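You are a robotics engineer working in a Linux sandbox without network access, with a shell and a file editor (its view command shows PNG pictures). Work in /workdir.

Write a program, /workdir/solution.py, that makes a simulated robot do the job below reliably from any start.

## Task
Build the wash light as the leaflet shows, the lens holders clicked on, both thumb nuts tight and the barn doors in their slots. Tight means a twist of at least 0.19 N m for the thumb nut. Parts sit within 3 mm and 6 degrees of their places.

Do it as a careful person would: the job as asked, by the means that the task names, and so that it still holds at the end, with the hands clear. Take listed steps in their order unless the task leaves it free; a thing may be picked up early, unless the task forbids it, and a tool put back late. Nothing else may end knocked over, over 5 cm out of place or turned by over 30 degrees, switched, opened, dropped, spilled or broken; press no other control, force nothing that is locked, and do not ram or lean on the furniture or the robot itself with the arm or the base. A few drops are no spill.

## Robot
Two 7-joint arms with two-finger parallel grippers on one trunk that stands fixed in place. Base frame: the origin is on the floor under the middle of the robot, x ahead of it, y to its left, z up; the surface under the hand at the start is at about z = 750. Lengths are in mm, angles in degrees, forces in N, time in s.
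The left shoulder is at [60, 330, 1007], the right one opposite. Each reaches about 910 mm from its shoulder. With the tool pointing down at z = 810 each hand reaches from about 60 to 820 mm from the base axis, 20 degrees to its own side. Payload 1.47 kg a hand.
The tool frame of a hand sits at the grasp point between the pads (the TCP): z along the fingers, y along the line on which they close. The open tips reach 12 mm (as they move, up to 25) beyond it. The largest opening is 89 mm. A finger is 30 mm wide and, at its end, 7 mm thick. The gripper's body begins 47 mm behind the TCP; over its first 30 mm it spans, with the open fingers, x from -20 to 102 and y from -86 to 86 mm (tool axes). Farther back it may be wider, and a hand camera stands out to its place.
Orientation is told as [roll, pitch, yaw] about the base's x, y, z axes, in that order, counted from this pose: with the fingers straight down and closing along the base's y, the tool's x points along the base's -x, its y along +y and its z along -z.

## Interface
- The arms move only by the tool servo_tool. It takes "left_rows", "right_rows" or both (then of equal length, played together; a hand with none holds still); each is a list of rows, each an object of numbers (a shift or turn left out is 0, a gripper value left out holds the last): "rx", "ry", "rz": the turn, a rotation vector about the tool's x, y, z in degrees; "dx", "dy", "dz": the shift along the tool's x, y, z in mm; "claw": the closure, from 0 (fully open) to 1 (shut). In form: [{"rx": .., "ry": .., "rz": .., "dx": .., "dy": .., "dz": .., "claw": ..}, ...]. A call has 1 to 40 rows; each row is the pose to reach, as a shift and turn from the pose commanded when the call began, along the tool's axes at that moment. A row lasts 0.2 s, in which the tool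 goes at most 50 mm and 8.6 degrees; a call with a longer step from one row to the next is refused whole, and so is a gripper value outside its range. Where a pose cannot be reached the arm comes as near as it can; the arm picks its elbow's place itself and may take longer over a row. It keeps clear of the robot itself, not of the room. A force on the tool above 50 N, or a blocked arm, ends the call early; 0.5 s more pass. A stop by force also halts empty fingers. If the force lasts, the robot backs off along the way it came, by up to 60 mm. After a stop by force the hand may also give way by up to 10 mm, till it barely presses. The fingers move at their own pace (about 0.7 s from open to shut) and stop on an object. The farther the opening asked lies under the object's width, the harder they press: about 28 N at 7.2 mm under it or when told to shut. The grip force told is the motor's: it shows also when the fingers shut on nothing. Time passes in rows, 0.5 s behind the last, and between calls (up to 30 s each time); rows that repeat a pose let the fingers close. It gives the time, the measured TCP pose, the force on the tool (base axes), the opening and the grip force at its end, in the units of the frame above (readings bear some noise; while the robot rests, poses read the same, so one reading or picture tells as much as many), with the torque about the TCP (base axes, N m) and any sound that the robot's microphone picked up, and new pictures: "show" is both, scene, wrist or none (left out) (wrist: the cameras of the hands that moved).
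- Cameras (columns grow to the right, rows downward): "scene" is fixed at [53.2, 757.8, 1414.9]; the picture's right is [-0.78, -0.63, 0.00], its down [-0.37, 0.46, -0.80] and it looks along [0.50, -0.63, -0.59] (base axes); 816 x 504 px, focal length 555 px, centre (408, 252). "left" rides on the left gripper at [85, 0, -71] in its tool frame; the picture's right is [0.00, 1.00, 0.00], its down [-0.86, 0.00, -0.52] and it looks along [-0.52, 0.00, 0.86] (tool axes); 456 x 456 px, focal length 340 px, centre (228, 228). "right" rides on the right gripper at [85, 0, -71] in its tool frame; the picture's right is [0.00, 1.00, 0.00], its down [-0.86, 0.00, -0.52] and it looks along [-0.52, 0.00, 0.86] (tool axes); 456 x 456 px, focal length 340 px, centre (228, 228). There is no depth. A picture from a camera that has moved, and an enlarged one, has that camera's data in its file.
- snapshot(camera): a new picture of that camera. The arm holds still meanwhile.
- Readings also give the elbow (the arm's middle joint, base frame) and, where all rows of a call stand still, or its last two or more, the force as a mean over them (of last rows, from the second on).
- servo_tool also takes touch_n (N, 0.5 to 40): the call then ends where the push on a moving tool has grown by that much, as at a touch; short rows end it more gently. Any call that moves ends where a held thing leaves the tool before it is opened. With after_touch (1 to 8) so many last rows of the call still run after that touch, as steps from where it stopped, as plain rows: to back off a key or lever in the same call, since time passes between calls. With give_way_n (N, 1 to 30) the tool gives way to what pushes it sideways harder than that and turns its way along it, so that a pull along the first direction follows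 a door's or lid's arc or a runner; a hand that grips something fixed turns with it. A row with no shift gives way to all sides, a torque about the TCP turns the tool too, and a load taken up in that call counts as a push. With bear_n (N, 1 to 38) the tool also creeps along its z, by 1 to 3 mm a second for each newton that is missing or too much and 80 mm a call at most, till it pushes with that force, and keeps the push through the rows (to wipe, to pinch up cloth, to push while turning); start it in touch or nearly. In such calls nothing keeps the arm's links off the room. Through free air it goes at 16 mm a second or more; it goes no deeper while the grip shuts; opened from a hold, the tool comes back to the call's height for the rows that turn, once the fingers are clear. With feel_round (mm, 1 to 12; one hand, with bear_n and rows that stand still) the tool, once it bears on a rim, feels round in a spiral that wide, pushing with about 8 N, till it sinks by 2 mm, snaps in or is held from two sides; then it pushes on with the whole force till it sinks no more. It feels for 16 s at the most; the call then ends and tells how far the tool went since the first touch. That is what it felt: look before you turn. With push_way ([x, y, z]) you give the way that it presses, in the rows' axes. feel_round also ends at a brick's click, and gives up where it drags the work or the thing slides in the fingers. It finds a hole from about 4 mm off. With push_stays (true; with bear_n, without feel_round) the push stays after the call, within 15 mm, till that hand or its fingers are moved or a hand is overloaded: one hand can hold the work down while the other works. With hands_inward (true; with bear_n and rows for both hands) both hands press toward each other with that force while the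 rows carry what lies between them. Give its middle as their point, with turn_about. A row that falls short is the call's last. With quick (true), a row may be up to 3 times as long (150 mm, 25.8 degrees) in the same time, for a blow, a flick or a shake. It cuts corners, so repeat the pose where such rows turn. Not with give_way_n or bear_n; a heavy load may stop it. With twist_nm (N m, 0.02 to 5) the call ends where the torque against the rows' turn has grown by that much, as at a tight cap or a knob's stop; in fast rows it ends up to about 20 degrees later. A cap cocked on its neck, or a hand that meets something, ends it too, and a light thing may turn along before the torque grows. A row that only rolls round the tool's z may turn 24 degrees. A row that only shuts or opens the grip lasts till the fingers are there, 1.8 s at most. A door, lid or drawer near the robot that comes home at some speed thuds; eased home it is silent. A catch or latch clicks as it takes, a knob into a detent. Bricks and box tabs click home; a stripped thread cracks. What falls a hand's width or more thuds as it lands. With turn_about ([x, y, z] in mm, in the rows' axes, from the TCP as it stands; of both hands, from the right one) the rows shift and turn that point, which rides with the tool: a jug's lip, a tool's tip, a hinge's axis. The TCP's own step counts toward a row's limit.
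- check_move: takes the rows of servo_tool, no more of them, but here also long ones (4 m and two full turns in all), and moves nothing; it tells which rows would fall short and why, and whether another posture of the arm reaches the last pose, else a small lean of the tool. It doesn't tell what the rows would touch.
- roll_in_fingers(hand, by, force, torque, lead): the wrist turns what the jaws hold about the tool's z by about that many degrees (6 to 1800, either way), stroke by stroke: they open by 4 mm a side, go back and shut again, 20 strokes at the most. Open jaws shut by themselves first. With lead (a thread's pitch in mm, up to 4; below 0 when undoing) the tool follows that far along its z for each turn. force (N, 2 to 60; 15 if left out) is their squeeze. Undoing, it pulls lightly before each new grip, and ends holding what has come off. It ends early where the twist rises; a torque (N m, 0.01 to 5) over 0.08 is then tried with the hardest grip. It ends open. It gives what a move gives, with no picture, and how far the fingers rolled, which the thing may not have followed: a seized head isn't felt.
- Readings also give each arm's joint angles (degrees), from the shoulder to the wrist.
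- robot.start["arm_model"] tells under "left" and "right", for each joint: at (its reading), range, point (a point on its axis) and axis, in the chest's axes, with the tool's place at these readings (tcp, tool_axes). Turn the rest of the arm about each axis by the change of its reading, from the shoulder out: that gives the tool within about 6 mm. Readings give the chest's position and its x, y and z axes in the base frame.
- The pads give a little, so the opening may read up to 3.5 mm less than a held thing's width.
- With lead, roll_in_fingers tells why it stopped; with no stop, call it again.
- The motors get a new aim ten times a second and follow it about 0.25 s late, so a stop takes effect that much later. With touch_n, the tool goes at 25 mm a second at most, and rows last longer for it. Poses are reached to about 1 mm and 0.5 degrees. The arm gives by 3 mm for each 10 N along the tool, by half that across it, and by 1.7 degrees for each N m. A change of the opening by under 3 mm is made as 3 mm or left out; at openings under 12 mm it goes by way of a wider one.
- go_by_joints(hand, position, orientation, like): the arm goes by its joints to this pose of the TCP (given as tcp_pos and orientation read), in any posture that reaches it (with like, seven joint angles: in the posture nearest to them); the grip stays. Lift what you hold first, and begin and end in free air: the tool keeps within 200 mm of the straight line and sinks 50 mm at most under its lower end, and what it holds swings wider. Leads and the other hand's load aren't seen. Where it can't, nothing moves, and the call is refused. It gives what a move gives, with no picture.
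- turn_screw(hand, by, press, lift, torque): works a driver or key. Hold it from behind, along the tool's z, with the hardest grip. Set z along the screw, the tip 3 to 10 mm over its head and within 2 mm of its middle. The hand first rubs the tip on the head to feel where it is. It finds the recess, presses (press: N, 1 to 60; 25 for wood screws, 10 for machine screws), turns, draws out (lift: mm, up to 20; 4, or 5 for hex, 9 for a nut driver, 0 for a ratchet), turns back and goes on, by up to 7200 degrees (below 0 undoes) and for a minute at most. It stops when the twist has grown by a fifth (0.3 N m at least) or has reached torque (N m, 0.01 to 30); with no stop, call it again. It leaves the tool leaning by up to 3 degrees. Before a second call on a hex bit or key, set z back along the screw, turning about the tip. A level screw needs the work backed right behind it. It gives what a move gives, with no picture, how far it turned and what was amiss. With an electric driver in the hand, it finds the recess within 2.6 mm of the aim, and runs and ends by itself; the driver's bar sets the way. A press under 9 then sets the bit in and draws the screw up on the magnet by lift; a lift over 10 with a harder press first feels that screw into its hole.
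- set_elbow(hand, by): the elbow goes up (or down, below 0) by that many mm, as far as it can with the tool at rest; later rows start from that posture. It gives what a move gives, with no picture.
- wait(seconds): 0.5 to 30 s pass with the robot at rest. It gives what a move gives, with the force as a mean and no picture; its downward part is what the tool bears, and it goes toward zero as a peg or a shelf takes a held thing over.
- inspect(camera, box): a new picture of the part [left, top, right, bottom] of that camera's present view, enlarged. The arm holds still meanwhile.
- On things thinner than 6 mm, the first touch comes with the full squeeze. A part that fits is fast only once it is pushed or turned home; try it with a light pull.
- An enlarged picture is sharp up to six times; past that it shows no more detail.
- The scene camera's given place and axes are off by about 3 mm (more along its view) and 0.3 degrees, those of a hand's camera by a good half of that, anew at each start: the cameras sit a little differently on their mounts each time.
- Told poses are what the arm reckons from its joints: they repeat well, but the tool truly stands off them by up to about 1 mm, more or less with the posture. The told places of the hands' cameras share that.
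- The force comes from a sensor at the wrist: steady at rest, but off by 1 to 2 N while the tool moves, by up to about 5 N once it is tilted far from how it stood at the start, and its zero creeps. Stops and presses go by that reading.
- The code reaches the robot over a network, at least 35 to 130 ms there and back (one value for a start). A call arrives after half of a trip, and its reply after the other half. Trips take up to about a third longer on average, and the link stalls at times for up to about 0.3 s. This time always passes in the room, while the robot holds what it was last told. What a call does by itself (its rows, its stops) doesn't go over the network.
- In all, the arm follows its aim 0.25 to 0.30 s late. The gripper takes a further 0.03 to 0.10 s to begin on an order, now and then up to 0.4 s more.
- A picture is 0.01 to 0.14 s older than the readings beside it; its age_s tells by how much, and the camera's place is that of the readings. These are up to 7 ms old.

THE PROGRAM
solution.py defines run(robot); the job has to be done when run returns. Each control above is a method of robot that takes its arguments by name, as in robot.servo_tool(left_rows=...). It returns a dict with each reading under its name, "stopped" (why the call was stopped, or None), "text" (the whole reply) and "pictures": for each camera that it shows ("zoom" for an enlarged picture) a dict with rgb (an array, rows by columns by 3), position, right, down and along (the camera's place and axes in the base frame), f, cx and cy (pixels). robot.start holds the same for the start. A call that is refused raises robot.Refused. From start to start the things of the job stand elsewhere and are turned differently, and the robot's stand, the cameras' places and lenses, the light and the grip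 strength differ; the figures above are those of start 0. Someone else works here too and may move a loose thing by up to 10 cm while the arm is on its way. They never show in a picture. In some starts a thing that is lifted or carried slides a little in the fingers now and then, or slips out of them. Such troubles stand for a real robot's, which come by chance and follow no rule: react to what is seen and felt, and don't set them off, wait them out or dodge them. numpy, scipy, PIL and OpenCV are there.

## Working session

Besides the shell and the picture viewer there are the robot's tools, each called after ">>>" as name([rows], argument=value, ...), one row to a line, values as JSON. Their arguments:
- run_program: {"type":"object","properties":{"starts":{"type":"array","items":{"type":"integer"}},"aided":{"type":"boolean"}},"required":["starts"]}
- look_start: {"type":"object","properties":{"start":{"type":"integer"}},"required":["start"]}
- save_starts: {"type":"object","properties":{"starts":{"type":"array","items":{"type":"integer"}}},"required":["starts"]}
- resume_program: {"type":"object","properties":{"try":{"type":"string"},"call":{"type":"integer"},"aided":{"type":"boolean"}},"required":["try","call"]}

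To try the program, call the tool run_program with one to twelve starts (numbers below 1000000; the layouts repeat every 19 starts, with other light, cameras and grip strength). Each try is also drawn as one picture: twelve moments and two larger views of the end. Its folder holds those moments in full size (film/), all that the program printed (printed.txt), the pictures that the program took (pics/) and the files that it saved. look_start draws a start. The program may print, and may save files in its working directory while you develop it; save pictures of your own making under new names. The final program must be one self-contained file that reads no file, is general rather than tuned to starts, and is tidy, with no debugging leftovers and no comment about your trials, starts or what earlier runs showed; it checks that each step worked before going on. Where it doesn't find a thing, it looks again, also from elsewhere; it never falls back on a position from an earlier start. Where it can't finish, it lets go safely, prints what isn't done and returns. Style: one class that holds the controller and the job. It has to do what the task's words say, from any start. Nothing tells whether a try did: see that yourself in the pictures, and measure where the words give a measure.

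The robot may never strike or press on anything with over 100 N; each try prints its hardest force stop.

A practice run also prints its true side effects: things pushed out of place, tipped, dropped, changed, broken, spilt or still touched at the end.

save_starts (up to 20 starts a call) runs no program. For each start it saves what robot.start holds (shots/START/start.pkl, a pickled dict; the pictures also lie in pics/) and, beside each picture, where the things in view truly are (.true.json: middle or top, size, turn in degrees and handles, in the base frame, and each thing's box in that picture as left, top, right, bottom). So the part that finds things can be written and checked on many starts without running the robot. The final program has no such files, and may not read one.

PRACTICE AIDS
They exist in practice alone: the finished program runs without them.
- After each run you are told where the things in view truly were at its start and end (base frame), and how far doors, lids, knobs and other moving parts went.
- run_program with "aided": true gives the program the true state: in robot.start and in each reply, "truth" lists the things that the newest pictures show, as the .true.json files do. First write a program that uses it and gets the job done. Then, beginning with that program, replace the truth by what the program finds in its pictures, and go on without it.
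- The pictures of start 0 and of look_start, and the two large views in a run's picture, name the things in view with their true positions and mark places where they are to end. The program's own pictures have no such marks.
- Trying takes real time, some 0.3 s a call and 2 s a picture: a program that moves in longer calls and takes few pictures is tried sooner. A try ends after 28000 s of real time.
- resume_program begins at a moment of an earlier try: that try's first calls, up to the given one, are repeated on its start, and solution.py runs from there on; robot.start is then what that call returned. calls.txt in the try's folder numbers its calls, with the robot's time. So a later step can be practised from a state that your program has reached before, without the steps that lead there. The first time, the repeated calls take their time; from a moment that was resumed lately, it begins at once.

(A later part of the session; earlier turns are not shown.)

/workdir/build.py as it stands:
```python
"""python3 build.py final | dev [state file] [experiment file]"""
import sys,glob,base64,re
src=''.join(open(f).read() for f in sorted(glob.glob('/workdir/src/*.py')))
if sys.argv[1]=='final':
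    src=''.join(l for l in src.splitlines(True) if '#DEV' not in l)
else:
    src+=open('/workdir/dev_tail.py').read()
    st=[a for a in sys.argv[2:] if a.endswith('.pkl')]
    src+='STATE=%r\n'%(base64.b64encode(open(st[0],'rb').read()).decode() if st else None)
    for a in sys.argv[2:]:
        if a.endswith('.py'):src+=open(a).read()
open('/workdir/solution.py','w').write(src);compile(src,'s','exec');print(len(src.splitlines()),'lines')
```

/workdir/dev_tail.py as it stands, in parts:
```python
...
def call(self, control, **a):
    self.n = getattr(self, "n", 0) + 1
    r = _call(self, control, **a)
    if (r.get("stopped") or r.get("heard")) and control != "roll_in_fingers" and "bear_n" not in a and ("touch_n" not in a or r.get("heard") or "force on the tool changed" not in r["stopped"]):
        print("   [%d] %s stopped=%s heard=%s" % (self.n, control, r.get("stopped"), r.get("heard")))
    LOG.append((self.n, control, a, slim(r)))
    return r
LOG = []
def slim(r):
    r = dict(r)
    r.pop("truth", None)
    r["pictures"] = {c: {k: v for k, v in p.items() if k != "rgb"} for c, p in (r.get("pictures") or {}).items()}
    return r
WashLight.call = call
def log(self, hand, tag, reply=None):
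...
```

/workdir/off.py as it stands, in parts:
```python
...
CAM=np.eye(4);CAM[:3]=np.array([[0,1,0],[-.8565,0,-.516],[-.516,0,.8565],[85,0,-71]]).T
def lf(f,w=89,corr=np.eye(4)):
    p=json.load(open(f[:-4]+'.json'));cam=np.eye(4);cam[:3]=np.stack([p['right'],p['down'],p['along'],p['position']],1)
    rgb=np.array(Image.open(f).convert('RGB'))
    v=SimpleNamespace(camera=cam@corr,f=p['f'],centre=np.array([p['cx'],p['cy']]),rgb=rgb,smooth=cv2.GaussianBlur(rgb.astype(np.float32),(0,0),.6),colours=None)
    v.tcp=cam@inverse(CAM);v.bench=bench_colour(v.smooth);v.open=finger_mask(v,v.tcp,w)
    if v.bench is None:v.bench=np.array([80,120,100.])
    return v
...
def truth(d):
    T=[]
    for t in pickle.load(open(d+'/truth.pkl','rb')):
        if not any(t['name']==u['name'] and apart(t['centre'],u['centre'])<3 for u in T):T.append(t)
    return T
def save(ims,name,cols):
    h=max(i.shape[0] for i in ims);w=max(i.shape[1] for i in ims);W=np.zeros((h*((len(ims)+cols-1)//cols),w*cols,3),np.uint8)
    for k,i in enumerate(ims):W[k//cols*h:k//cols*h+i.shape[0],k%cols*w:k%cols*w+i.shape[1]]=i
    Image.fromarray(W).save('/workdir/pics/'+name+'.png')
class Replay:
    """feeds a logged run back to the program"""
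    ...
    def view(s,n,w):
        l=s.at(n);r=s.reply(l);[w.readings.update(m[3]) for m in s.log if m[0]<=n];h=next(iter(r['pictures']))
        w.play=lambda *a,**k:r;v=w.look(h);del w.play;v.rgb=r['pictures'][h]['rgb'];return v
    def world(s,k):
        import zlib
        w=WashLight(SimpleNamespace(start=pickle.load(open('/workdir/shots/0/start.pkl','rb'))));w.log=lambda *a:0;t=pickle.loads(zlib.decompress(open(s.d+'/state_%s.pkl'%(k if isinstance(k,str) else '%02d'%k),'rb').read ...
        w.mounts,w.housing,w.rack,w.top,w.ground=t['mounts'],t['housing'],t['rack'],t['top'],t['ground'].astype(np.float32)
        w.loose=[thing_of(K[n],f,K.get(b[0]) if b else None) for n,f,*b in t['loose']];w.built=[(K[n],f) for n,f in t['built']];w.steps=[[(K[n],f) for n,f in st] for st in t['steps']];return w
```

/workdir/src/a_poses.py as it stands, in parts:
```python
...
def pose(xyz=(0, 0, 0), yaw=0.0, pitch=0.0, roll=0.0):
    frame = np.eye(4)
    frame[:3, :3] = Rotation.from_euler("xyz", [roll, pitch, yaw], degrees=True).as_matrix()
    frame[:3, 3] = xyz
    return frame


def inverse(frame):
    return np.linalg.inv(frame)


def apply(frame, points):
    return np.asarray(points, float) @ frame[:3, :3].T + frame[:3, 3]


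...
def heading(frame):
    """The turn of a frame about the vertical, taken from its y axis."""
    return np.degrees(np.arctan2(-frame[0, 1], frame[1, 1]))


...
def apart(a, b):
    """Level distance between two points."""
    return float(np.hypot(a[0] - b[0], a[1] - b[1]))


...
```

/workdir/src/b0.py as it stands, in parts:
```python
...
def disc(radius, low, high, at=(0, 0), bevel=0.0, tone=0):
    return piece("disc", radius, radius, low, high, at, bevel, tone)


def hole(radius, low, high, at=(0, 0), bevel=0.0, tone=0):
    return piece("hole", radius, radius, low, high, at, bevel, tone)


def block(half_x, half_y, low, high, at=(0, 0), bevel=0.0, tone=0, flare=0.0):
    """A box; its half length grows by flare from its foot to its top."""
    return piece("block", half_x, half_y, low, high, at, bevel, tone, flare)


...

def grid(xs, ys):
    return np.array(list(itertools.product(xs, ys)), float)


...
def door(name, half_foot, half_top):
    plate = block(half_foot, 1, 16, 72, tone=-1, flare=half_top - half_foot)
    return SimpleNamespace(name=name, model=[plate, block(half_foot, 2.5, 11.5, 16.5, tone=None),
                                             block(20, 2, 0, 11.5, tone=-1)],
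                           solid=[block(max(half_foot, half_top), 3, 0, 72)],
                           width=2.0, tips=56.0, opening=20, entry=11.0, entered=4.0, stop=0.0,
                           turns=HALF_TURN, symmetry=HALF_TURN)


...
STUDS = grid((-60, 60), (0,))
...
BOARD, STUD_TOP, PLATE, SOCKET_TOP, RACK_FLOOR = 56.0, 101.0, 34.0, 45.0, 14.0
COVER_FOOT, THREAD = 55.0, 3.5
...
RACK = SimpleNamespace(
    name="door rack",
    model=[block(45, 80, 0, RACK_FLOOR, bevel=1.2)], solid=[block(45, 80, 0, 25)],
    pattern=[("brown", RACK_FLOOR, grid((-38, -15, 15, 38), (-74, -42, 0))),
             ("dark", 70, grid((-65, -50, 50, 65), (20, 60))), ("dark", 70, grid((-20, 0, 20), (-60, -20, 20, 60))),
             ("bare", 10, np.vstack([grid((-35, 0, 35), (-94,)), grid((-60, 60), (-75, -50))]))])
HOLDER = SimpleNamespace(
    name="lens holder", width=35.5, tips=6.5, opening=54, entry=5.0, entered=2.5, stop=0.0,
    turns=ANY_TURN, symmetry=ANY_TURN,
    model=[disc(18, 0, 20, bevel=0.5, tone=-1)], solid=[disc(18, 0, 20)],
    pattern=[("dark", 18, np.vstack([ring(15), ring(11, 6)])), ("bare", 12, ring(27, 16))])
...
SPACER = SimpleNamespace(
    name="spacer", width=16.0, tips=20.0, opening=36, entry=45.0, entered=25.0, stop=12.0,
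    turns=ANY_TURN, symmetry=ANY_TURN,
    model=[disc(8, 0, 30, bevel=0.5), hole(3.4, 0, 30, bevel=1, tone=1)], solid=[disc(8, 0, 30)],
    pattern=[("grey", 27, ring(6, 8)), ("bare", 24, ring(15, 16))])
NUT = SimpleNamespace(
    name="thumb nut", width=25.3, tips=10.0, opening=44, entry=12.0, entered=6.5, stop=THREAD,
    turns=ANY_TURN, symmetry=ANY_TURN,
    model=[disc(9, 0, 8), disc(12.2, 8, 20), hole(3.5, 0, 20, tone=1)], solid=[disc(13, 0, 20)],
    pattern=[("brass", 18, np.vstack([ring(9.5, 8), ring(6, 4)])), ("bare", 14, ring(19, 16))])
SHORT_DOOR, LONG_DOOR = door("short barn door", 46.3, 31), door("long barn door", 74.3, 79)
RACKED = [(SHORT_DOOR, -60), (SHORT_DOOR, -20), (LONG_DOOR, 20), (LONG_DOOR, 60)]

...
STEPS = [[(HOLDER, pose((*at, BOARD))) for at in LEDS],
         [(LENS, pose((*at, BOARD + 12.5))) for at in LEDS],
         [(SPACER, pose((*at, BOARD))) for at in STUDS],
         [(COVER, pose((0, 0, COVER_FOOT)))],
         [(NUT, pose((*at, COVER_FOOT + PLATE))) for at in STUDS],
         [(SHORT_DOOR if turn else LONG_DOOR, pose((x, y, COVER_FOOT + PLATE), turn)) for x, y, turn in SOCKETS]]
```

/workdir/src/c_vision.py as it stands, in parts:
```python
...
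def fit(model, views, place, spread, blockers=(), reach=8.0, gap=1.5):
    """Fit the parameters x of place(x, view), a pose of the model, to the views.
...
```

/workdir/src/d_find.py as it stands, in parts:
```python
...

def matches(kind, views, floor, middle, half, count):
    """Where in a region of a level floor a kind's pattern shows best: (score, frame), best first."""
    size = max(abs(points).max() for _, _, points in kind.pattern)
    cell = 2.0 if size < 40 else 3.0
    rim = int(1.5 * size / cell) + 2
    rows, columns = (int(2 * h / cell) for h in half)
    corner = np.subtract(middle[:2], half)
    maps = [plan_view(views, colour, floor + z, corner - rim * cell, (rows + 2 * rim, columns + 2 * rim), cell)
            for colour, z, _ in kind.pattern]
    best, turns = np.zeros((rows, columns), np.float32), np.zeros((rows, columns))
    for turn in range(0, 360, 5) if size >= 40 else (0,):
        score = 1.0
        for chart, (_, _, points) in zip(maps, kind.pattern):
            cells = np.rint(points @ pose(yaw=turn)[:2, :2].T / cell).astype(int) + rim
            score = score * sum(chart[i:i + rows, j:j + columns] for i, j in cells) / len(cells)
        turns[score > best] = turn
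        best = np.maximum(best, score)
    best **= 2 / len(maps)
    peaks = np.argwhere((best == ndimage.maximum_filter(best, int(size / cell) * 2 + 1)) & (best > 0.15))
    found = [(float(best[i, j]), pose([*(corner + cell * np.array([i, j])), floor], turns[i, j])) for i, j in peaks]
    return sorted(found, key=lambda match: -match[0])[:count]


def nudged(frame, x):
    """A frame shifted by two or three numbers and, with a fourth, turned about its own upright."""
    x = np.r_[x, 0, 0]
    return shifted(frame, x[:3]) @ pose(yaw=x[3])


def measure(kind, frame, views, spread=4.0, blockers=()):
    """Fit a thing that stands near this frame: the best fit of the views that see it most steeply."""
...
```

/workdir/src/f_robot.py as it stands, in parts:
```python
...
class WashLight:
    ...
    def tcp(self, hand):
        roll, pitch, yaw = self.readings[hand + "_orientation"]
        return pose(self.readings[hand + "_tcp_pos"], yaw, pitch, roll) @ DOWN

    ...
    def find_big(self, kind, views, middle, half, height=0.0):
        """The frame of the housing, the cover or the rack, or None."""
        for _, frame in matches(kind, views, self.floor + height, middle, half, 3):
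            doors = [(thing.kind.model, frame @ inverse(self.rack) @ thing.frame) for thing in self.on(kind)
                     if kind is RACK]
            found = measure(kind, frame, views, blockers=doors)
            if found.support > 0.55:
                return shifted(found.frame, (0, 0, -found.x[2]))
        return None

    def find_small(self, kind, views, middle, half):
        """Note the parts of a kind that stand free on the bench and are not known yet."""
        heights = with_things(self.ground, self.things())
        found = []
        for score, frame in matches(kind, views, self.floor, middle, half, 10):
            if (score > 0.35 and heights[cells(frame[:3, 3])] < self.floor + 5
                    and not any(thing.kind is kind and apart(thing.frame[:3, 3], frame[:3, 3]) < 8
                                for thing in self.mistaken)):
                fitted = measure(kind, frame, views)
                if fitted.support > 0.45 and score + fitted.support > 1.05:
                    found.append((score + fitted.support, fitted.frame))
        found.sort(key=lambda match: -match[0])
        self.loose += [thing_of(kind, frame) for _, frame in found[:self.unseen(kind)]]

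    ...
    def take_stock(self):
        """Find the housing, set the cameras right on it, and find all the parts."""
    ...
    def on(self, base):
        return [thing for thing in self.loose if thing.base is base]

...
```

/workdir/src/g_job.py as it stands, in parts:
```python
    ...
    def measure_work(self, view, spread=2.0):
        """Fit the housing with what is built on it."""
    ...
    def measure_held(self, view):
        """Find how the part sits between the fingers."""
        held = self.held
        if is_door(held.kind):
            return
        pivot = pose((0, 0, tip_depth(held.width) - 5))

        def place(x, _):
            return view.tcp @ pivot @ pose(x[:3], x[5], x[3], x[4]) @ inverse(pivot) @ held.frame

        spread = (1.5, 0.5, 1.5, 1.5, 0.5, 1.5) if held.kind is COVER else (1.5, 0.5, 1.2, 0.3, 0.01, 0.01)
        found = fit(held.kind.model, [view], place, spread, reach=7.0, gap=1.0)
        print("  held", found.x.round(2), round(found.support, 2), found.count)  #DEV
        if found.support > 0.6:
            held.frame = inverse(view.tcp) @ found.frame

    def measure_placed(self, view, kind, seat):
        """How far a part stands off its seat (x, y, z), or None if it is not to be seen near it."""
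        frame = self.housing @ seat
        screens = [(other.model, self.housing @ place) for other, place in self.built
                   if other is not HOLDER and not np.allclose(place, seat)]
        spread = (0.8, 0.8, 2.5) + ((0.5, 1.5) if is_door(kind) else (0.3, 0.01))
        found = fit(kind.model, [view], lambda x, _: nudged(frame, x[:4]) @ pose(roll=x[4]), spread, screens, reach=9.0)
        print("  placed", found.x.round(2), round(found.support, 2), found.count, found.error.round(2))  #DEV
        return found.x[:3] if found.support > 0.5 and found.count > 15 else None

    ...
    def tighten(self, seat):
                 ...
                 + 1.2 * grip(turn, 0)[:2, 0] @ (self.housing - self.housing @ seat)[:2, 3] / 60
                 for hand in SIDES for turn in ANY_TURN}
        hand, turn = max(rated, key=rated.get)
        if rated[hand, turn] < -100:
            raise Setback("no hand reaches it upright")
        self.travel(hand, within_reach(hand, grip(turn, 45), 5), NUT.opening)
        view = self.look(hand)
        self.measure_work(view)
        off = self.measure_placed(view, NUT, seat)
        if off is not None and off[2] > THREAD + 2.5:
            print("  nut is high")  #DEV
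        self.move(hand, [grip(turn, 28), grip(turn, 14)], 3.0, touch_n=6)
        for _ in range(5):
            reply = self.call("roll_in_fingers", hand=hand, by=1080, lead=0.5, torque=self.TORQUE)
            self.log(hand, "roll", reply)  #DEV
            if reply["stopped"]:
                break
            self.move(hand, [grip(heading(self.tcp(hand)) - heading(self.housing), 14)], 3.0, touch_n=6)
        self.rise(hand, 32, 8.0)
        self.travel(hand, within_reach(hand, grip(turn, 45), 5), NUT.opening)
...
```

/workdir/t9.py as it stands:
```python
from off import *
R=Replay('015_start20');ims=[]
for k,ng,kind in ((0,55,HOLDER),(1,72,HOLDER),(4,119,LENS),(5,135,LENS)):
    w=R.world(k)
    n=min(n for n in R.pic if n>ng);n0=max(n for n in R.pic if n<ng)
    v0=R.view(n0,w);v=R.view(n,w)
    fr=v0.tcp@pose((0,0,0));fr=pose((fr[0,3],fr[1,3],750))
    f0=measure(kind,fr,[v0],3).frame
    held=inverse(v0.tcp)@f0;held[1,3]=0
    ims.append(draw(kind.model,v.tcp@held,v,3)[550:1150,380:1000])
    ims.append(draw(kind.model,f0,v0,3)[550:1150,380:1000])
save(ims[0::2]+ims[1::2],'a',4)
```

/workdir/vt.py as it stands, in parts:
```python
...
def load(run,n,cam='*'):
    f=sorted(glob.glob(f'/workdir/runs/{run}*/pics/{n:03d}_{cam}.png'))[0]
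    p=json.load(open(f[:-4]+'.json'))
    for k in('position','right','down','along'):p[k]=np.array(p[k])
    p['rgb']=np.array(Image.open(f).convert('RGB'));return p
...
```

```bash
cd /workdir; sed -i 's/w=R.world(k)/w=R.world(max(k,1))/' t9.py; python3 t9.py 2>&1 | tail -5
```

```text
(no output)
```

View /workdir/pics/a.png

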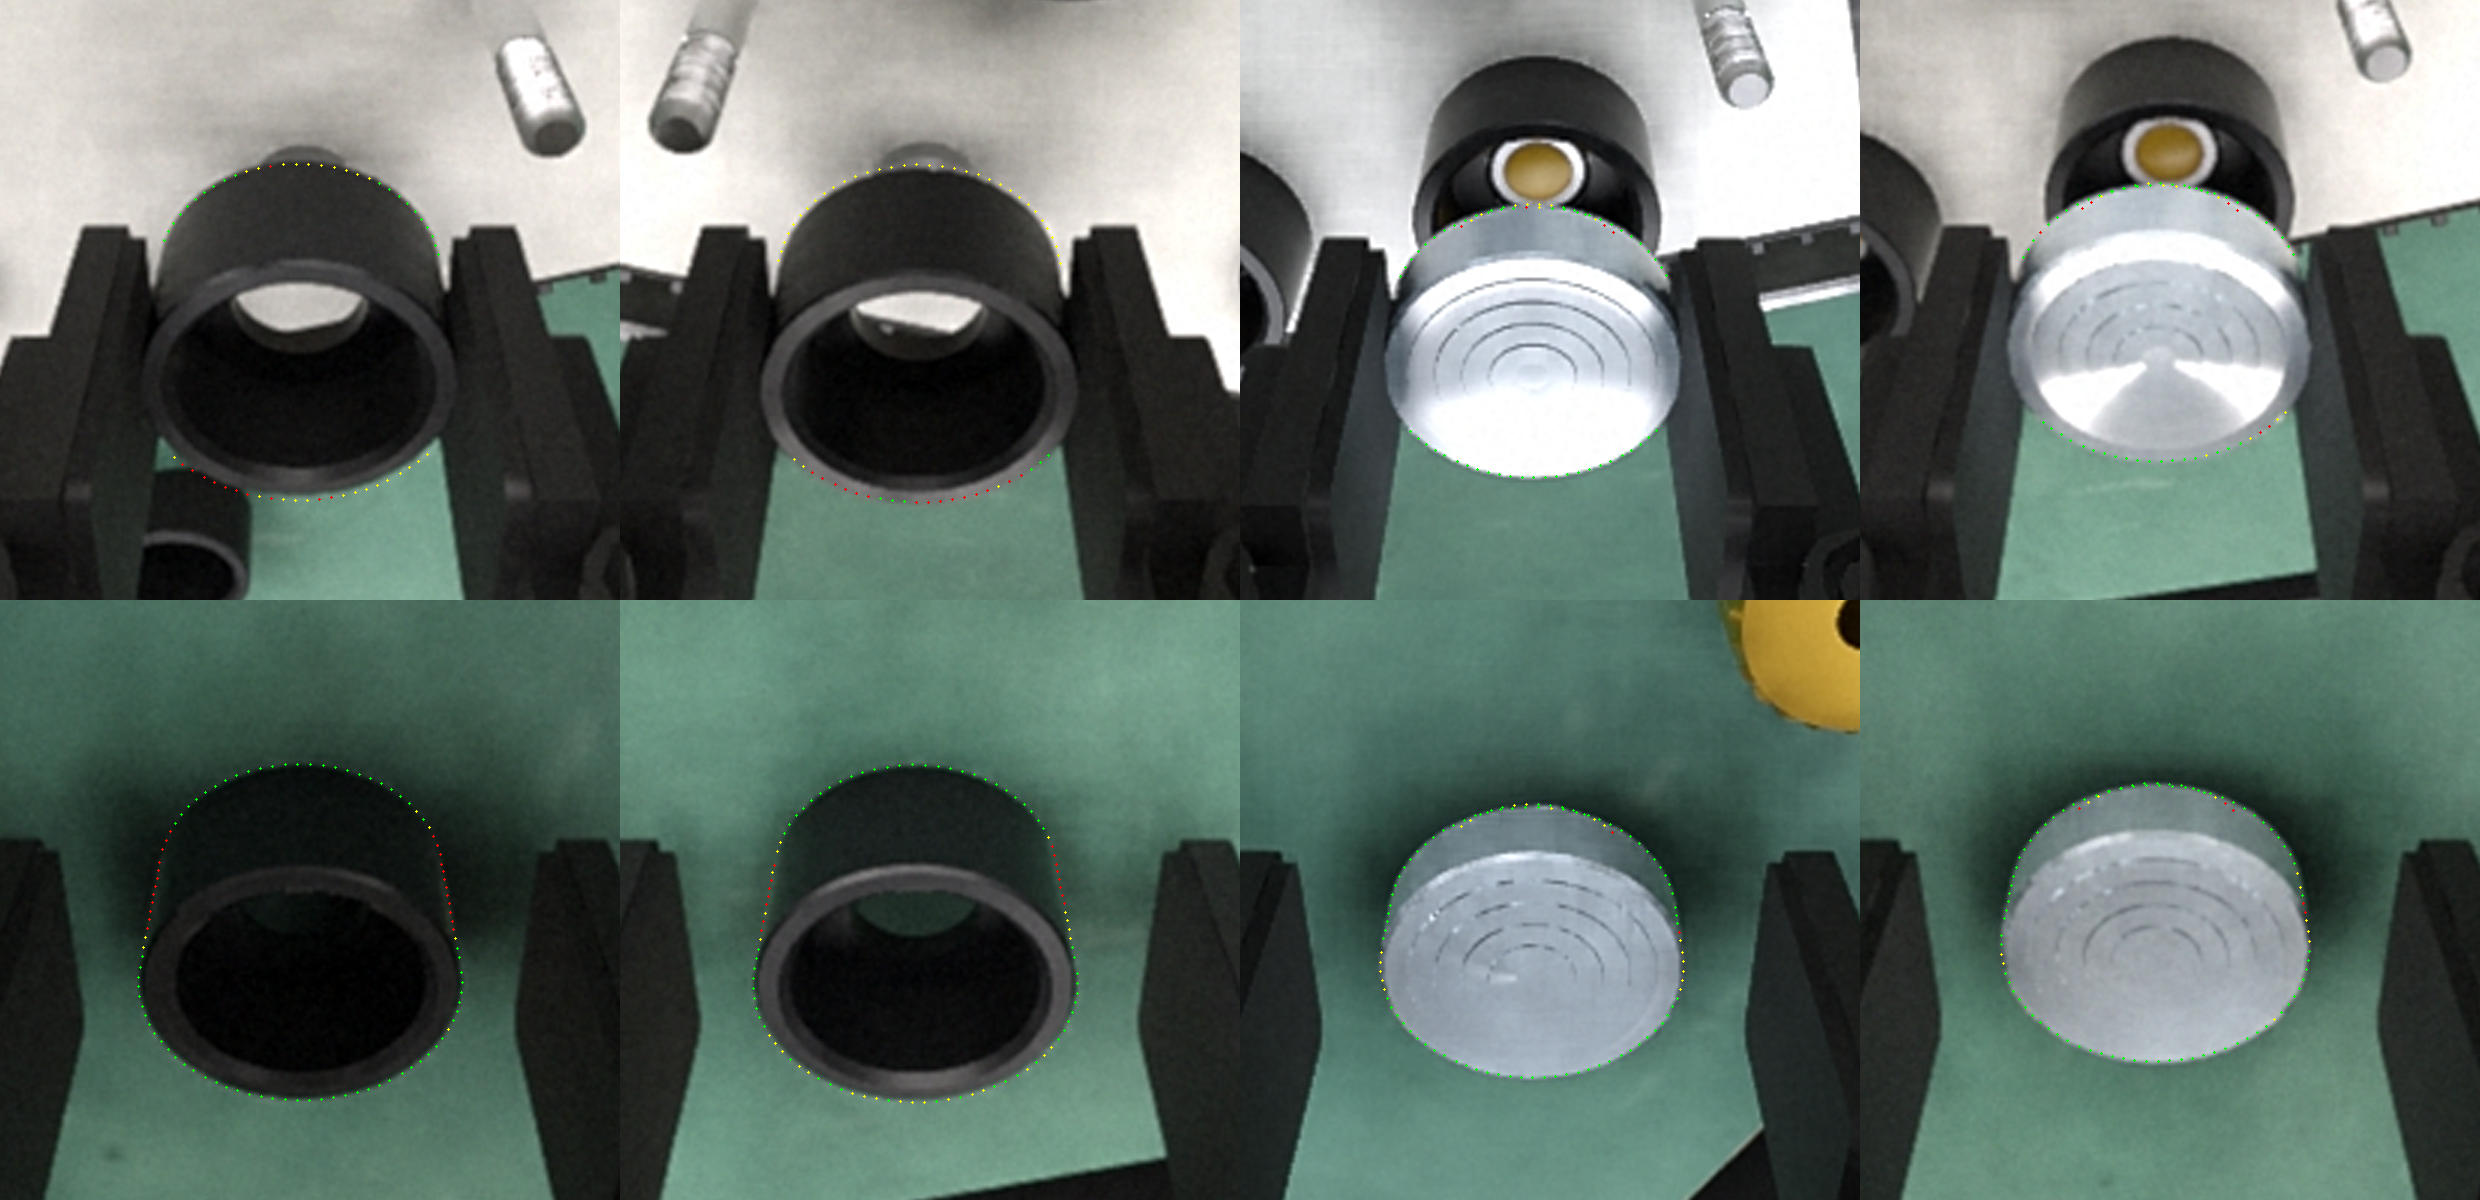

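```bash
cd /workdir; cat > t9.py <<'E'
from off import *
import zlib
ims=[]
for run in ('015_start24','015_start30'):
  R=Replay(run)
  for k in (13,14):
    w=R.world(k)
    n0=pickle.loads(zlib.decompress(open(R.d+'/state_%02d.pkl'%k,'rb').read()))['n']
    ns=[n for n in sorted(R.pic) if n>n0]
    for n in ns[2:4]: ims.append(R.view(n,w).rgb)
save(ims,'a',4)
for run in ('015_start33','015_start20','015_start24','015_start30'):
    R=Replay(run)
    w=R.world(8)
    n0=pickle.loads(zlib.decompress(open(R.d+'/state_08.pkl','rb').read()))['n']
    ns=[n for n in sorted(R.pic) if n>n0]
    for n in ns[2:4]:
        v=R.view(n,w)
        seat=min((s for _,s in STEPS[2]),key=lambda s:apart((w.housing@s)[:3,3],v.tcp[:3,3]))
        if n==ns[2]: w.measure_work(v)
        fr=w.housing@seat
        for m in (SPACER.model,[disc(8,0,30,bevel=.5),hole(3.6,29,30,bevel=.5,tone=1)],[disc(7.8,30,30),hole(3.6,29,30,bevel=.5,tone=1)]):
          f=fit(m,[v],lambda x,_:nudged(fr,x),(.5,.5,1.5),[([disc(2.6,0,45)],fr)],reach=5,gap=1)
          print(run,n,f.x.round(1),round(f.support,2),f.count,end=' | ')
        print()
E
python3 t9.py 2>&1 | tail -15
```

```text
  work [ 0.1  -0.09 -0.21 -0.02] 0.82 239 [0.05 0.08 0.14 0.07]
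015_start33 179 [ 0.5 -0.   0. ] 0.1 11 | 015_start33 179 [ 0.5 -0.  -0.1] 0.09 10 | 015_start33 179 [0.2 0.3 1.6] 0.13 7 | 
015_start33 185 [-0.1 -0.1 -0.1] 0.32 35 | 015_start33 185 [-0.1 -0.1 -0.1] 0.32 35 | 015_start33 185 [-0.4 -0.2 -0.3] 0.77 41 | 
  work [ 0.07  0.45 -0.24  0.07] 0.85 252 [0.05 0.08 0.14 0.07]
015_start20 185 [ 0.1 -0.2  0.9] 0.06 6 | 015_start20 185 [ 0.3 -0.3  1.1] 0.07 8 | 015_start20 185 [ 0.3 -0.3  1.1] 0.11 6 | 
015_start20 190 [ 0.5 -0.1 -0.3] 0.45 49 | 015_start20 190 [ 0.5 -0.1 -0.3] 0.45 49 | 015_start20 190 [ 0.6  0.2 -0.3] 0.77 41 | 
  work [-0.25 -0.07  0.05 -0.01] 0.84 262 [0.07 0.06 0.14 0.06]
015_start24 179 [ 0.3 -0.   1. ] 0.14 15 | 015_start24 179 [0.3 0.  1. ] 0.13 14 | 015_start24 179 [0.4 0.1 1. ] 0.26 14 | 
015_start24 184 [ 0.4  0.1 -0.8] 0.66 72 | 015_start24 184 [ 0.4  0.1 -0.8] 0.65 72 | 015_start24 184 [ 0.1  0.5 -0.5] 0.81 44 | 
  work [-0.23 -0.96 -0.46 -0.07] 0.88 254 [0.08 0.06 0.13 0.07]
015_start30 180 [ 0.1 -0.2  0.4] 0.06 7 | 015_start30 180 [ 0.2 -0.3  0.4] 0.08 9 | 015_start30 180 [ 0.2 -0.4  0.4] 0.21 11 | 
015_start30 185 [ 0.4 -0.3 -0.3] 0.9 98 | 015_start30 185 [ 0.4 -0.3 -0.3] 0.88 98 | 015_start30 185 [-0.2 -0.4  0.1] 0.91 48 | 
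```

View /workdir/pics/a.png

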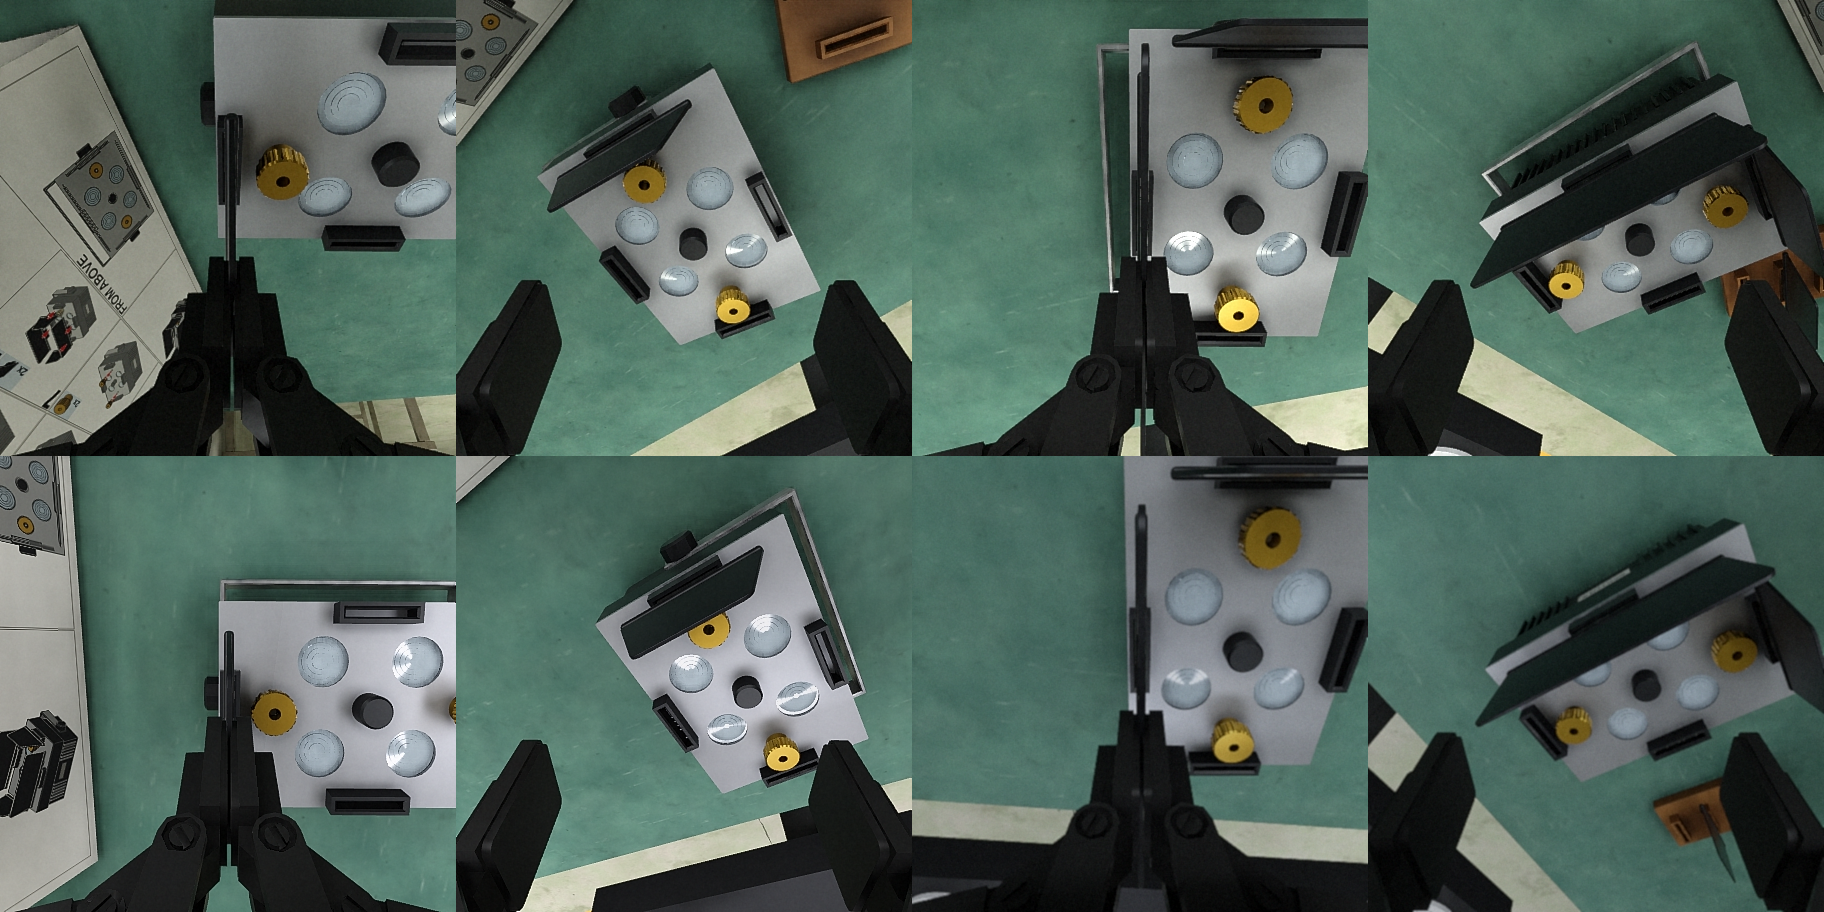

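```bash
cd /workdir; python3 - <<'E'
import re
def sub(f,a,b):
    s=open(f).read();assert s.count(a)==1,(f,a,s.count(a));open(f,'w').write(s.replace(a,b))
sub('src/b0.py','''    model=[block(45, 80, 0, RACK_FLOOR, bevel=1.2)], solid=[block(45, 80, 0, 25)],
    pattern=[("brown", RACK_FLOOR, grid((-38, -15, 15, 38), (-74, -42, 0))),
             ("dark", 70, grid((-65, -50, 50, 65), (20, 60))), ("dark", 70, grid((-20, 0, 20), (-60, -20, 20, 60))),
             ("bare", 10, np.vstack([grid((-35, 0, 35), (-94,)), grid((-60, 60), (-75, -50))]))])
''','''    model=[block(44.8, 77.5, 0, RACK_FLOOR, bevel=0.8), block(44.5, 77.4, RACK_FLOOR - 0.3, RACK_FLOOR - 0.3)]
    + [block(20.7, 2.7, 25, 25, (0, y), tone=-1) for y in (-60, -20, 20, 60)],
    solid=[block(45, 78, 0, 25)],
    pattern=[("brown", RACK_FLOOR, grid((-38, -15, 15, 38), (-72, -42, 0))),
             ("bare", 10, np.vstack([grid((-35, 0, 35), (-92,)), grid((-60, 60), (-75, -50))]))])
''')
sub('src/b0.py','''    return SimpleNamespace(name=name, model=[plate,''','''    return SimpleNamespace(name=name, length=half_top, model=[plate,''')
sub('src/b0.py','''RACKED = [''','''SPACER_TOP = [disc(7.8, 30, 30), hole(3.6, 29, 30, bevel=0.5, tone=1)]
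RACKED = [''')
sub('src/d_find.py','''def matches(kind, views, floor, middle, half, count):
    """Where in a region of a level floor a kind's pattern shows best: (score, frame), best first."""
    size = max(abs(points).max() for _, _, points in kind.pattern)''','''def matches(pattern, views, floor, middle, half, count):
    """Where in a region of a level floor a pattern shows best: (score, frame), best first."""
    size = max(abs(points).max() for _, _, points in pattern)''')
s=open('src/d_find.py').read().replace('in kind.pattern]','in pattern]').replace('zip(maps, kind.pattern)','zip(maps, pattern)');open('src/d_find.py','w').write(s)
sub('src/f_robot.py','''        for _, frame in matches(kind, views, self.floor + height, middle, half, 3):
            doors = [(thing.kind.model, frame @ inverse(self.rack) @ thing.frame) for thing in self.on(kind)
                     if kind is RACK]
            found = measure(kind, frame, views, blockers=doors)
''','''        doors = [(thing.kind, inverse(self.rack) @ thing.frame) for thing in self.on(kind) if kind is RACK]
        plates = [apply(place, grid(np.linspace(-0.8, 0.8, 6) * door.length, (0,), (0,)))[:, :2] for door, place in doors]
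        pattern = kind.pattern + [("dark", 70, np.vstack(plates))] if doors else kind.pattern
        for _, frame in matches(pattern, views, self.floor + height, middle, half, 3):
            found = measure(kind, frame, views, blockers=[(door.model, frame @ place) for door, place in doors])
''')
sub('src/f_robot.py','matches(kind, views, self.floor, middle','matches(kind.pattern, views, self.floor, middle')
sub('src/b0.py','''def grid(xs, ys):
    return np.array(list(itertools.product(xs, ys)), float)''','''def grid(*axes):
    return np.array(list(itertools.product(*axes)), float)''')
sub('src/g_job.py','(1.5, 0.5, 1.2, 0.3, 0.01, 0.01)','(0.1, 0.5, 2.0, 0.3, 0.01, 0.01)')
sub('src/g_job.py','''        screens = [(other.model, self.housing @ place) for other, place in self.built
                   if other is not HOLDER and not np.allclose(place, seat)]
''','''        screens = [(other.model, self.housing @ place) for other, place in self.built
                   if other is not HOLDER and not np.allclose(place, seat)]
        screens += [([disc(2.6, 0, STUD_TOP, at) for at in STUDS], self.housing)]
''')
sub('src/g_job.py','''        found = fit(kind.model, [view], lambda x, _: nudged(frame, x[:4]) @ pose(roll=x[4]), spread, screens, reach=9.0)
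''','''        found = fit(SPACER_TOP if kind is SPACER else kind.model, [view],
                    lambda x, _: nudged(frame, x[:4]) @ pose(roll=x[4]), spread, screens, reach=9.0)
''')
sub('src/g_job.py','''        off = self.measure_placed(view, NUT, seat)
        if off is not None and off[2] > THREAD + 2.5:
            print("  nut is high")  #DEV
''','''        self.measure_placed(view, NUT, seat)  #DEV
''')
sub('dev_tail.py','''    LOG.append((self.n, control, a, slim(r)))
''','''    LOG.append((self.n, control, a, slim(r)))
    if r.get("truth") and r.get("pictures") and self.held is not None:
        h = self.held; f = self.tcp(h.hand) @ h.frame
        c = apply(f, (0, 0, max(p.high for p in h.kind.solid) / 2))
        t = min(r["truth"], key=lambda t: np.linalg.norm(c - t["centre"]))
        off = self.tcp(h.hand)[:3, :3].T @ (t["centre"] - c)
        if np.linalg.norm(off) > 2 or t["tilt"] > 2:
            print("  TRUE held", t["name"], off.round(1), "tilt", t["tilt"])
''')
sub('dev_tail.py','''    r.pop("truth", None)
''','''    r["truth"] = [{k: t[k] for k in ("name", "centre", "yaw", "tilt")} for t in r.get("truth") or []] if r.get("pictures") else []
''')
E
cat t3.py
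```

```text
exec(open('off.py').read())
import io,contextlib,sys
from multiprocessing import Pool
def one(d):
    V=[lf(f) for f in sorted(glob.glob(d+'/pics/*.png')) if 'scene' not in f];t0=time.time()
    w=WashLight(SimpleNamespace(start=pickle.load(open('shots/0/start.pkl','rb'))))
    it=iter(V);w.look_from=lambda *a:next(it);w.calibrate=lambda h:V
    for v in V:v.hand='left'
    w.mounts['left']=CAM
    with contextlib.redirect_stdout(io.StringIO()):w.take_stock()
    Image.fromarray(np.dstack([np.clip((w.heights()-750)*2,0,255),w.top*80,w.top*0]).astype(np.uint8)[::-1,::-1][::2,::2]).save('pics/g%s.png'%d[-2:])
    s=d[-2:]+' L%d n=%d '%(int(d[-2:])%19,len(w.loose))
    for step in w.steps:
      s+=' |'
      while step:
        cs=[w.choose(k,w.housing@seat) for k,seat in step];i=min(range(len(step)),key=lambda i:cs[i].score if cs[i] else -100);c=cs[i];kind,seat=step.pop(i)
        if c is None:
            c=w.choose(kind,None);s+=' RELAY' if c else ' NONE'
        if c:
            s+=' %s%s'%(c.hand[0],c.lean or '');w.forget(c.thing)
        if kind is COVER:
            w.held=SimpleNamespace(frame=np.eye(4));w.bear=lambda *a,**k:0;T=[w.housing];w.tcp0=w.tcp;w.tcp=lambda h:T[0]
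            def mv(h,g,*a,**k):T[0]=g[-1]
            w.move=mv;o=io.StringIO()
            with contextlib.redirect_stdout(o):w.draw_near('left')
            w.tcp=w.tcp0;w.held=None;s+=o.getvalue().strip()[4:30] if not o.getvalue().strip().endswith(' 0.0') else ''
        w.built.append((kind,seat))
    return s+' %.0fs'%(time.time()-t0)
with Pool(2) as p:
    for s in p.imap(one,sorted(glob.glob('runs/00[89]_*'),key=lambda d:d[-2:])):print(s)
save([np.array(Image.open(f)) for f in sorted(glob.glob('pics/g[0-9][0-9].png'))],'grounds',4)
```

```bash
cd /workdir; python3 t3.py; cat > t9.py <<'E'
from off import *
import zlib
R=Replay('015_start30');w=R.world(16)
n0=pickle.loads(zlib.decompress(open(R.d+'/state_16.pkl','rb').read()))['n']
ns=[n for n in sorted(R.pic) if n>n0][1:8]
V=[R.view(n,w) for n in ns]
print(w.rack[:3,3],heading(w.rack))
for k in (1,2,3,7):
    f=w.find_big(RACK,V[:k],w.rack[:3,3],(170,170));print(f if f is None else (f[:3,3],heading(f)))
E
python3 t9.py
```

```text
19 L0 n=17  | l l l l | l l r l | l l | l | r l | r r r r 11s
20 L1 n=17  | r r r l | l l r r8 | l r | l | l l-8 | r r r r 11s
21 L2 n=17  | l l l l | l l l r8 | l16 l24 | l | r8 r24 | r24 r16 r r 12s
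22 L3 n=17  | l l l l | l r r r-8 | l r | l | l r | r16 r8 r r 12s
23 L4 n=17  | l l r r | l l l l | l l | l | l l | r8 l r r 11s
24 L5 n=17  | r r r8 r32 | r r r r | r r | l24 | r r8 | r16 r8 r16 r 11s
25 L6 n=17  | l r l l | l r l l | l l | l8 | l l | l16 r16 r r 11s
26 L7 n=17  | l l l r | l l l l-8 | l l | l | l l | l16 l r r 11s
27 L8 n=17  | r r l r | r l l r | r l | l | r r | r r r r 11s
28 L9 n=17  | r r r l | l r r r | r r | l | l r | r r r r 11s
29 L10 n=17  | r l r r | l l r l | l l | l | r l | r r r r 11s
30 L11 n=17  | r l r l | r l8 r r-8 | l-8 l | l [-33.  19.   0.] 71.90725 | l r | r16 r r r 11s
31 L12 n=17  | l l l l | l r r r | r l16 | l | r r8 | r r l r 11s
32 L13 n=17  | r r r l | l l r r | l r | l | r l | r l r r 12s
33 L14 n=17  | l l l8 l16 | l r8 r8 l24 | l l | l | l l8 | l32 r24 r r 10s
[ 623.86 -242.77  750.  ] -85.36908823561994
(array([ 625.03, -242.56,  750.  ]), np.float64(-85.42043241582779))
(array([ 624.94, -242.2 ,  750.  ]), np.float64(-85.37316564297141))
(array([ 624.95, -242.2 ,  750.  ]), np.float64(-85.37183817171007))
(array([ 624.95, -242.2 ,  750.  ]), np.float64(-85.37183817171007))
```

```bash
cd /workdir; cat > t9.py <<'E'
exec(open('off.py').read())
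import io,contextlib
from multiprocessing import Pool
def one(d):
    V=[lf(f) for f in sorted(glob.glob(d+'/pics/*.png')) if 'scene' not in f]
    w=WashLight(SimpleNamespace(start=pickle.load(open('shots/0/start.pkl','rb'))))
    it=iter(V);w.look_from=lambda *a:next(it);w.calibrate=lambda h:V
    for v in V:v.hand='left'
    w.mounts['left']=CAM
    with contextlib.redirect_stdout(io.StringIO()):w.take_stock()
    T=truth(d)
    return d[-2:],[round(min(apart(t['centre'],x.frame[:3,3]) for t in T if t['name']==x.kind.name)) for x in w.on(RACK)]
with Pool(2) as p:print(p.map(one,sorted(glob.glob('runs/00[89]_*'))))
E
python3 t9.py; python3 build.py dev
```

```text
[('19', [3, 3, 2, 2]), ('24', [2, 2, 4, 3]), ('30', [4, 4, 5, 5]), ('20', [2, 3, 3, 3]), ('21', [1, 1, 2, 2]), ('22', [2, 1, 3, 2]), ('23', [1, 1, 3, 3]), ('25', [2, 2, 3, 3]), ('26', [2, 2, 3, 3]), ('27', [2, 2, 2, 2]), ('28', [5, 4, 5, 5]), ('29', [3, 4, 2, 2]), ('31', [2, 2, 0, 1]), ('32', [1, 1, 2, 2]), ('33', [2, 2, 2, 2])]
1451 lines
```

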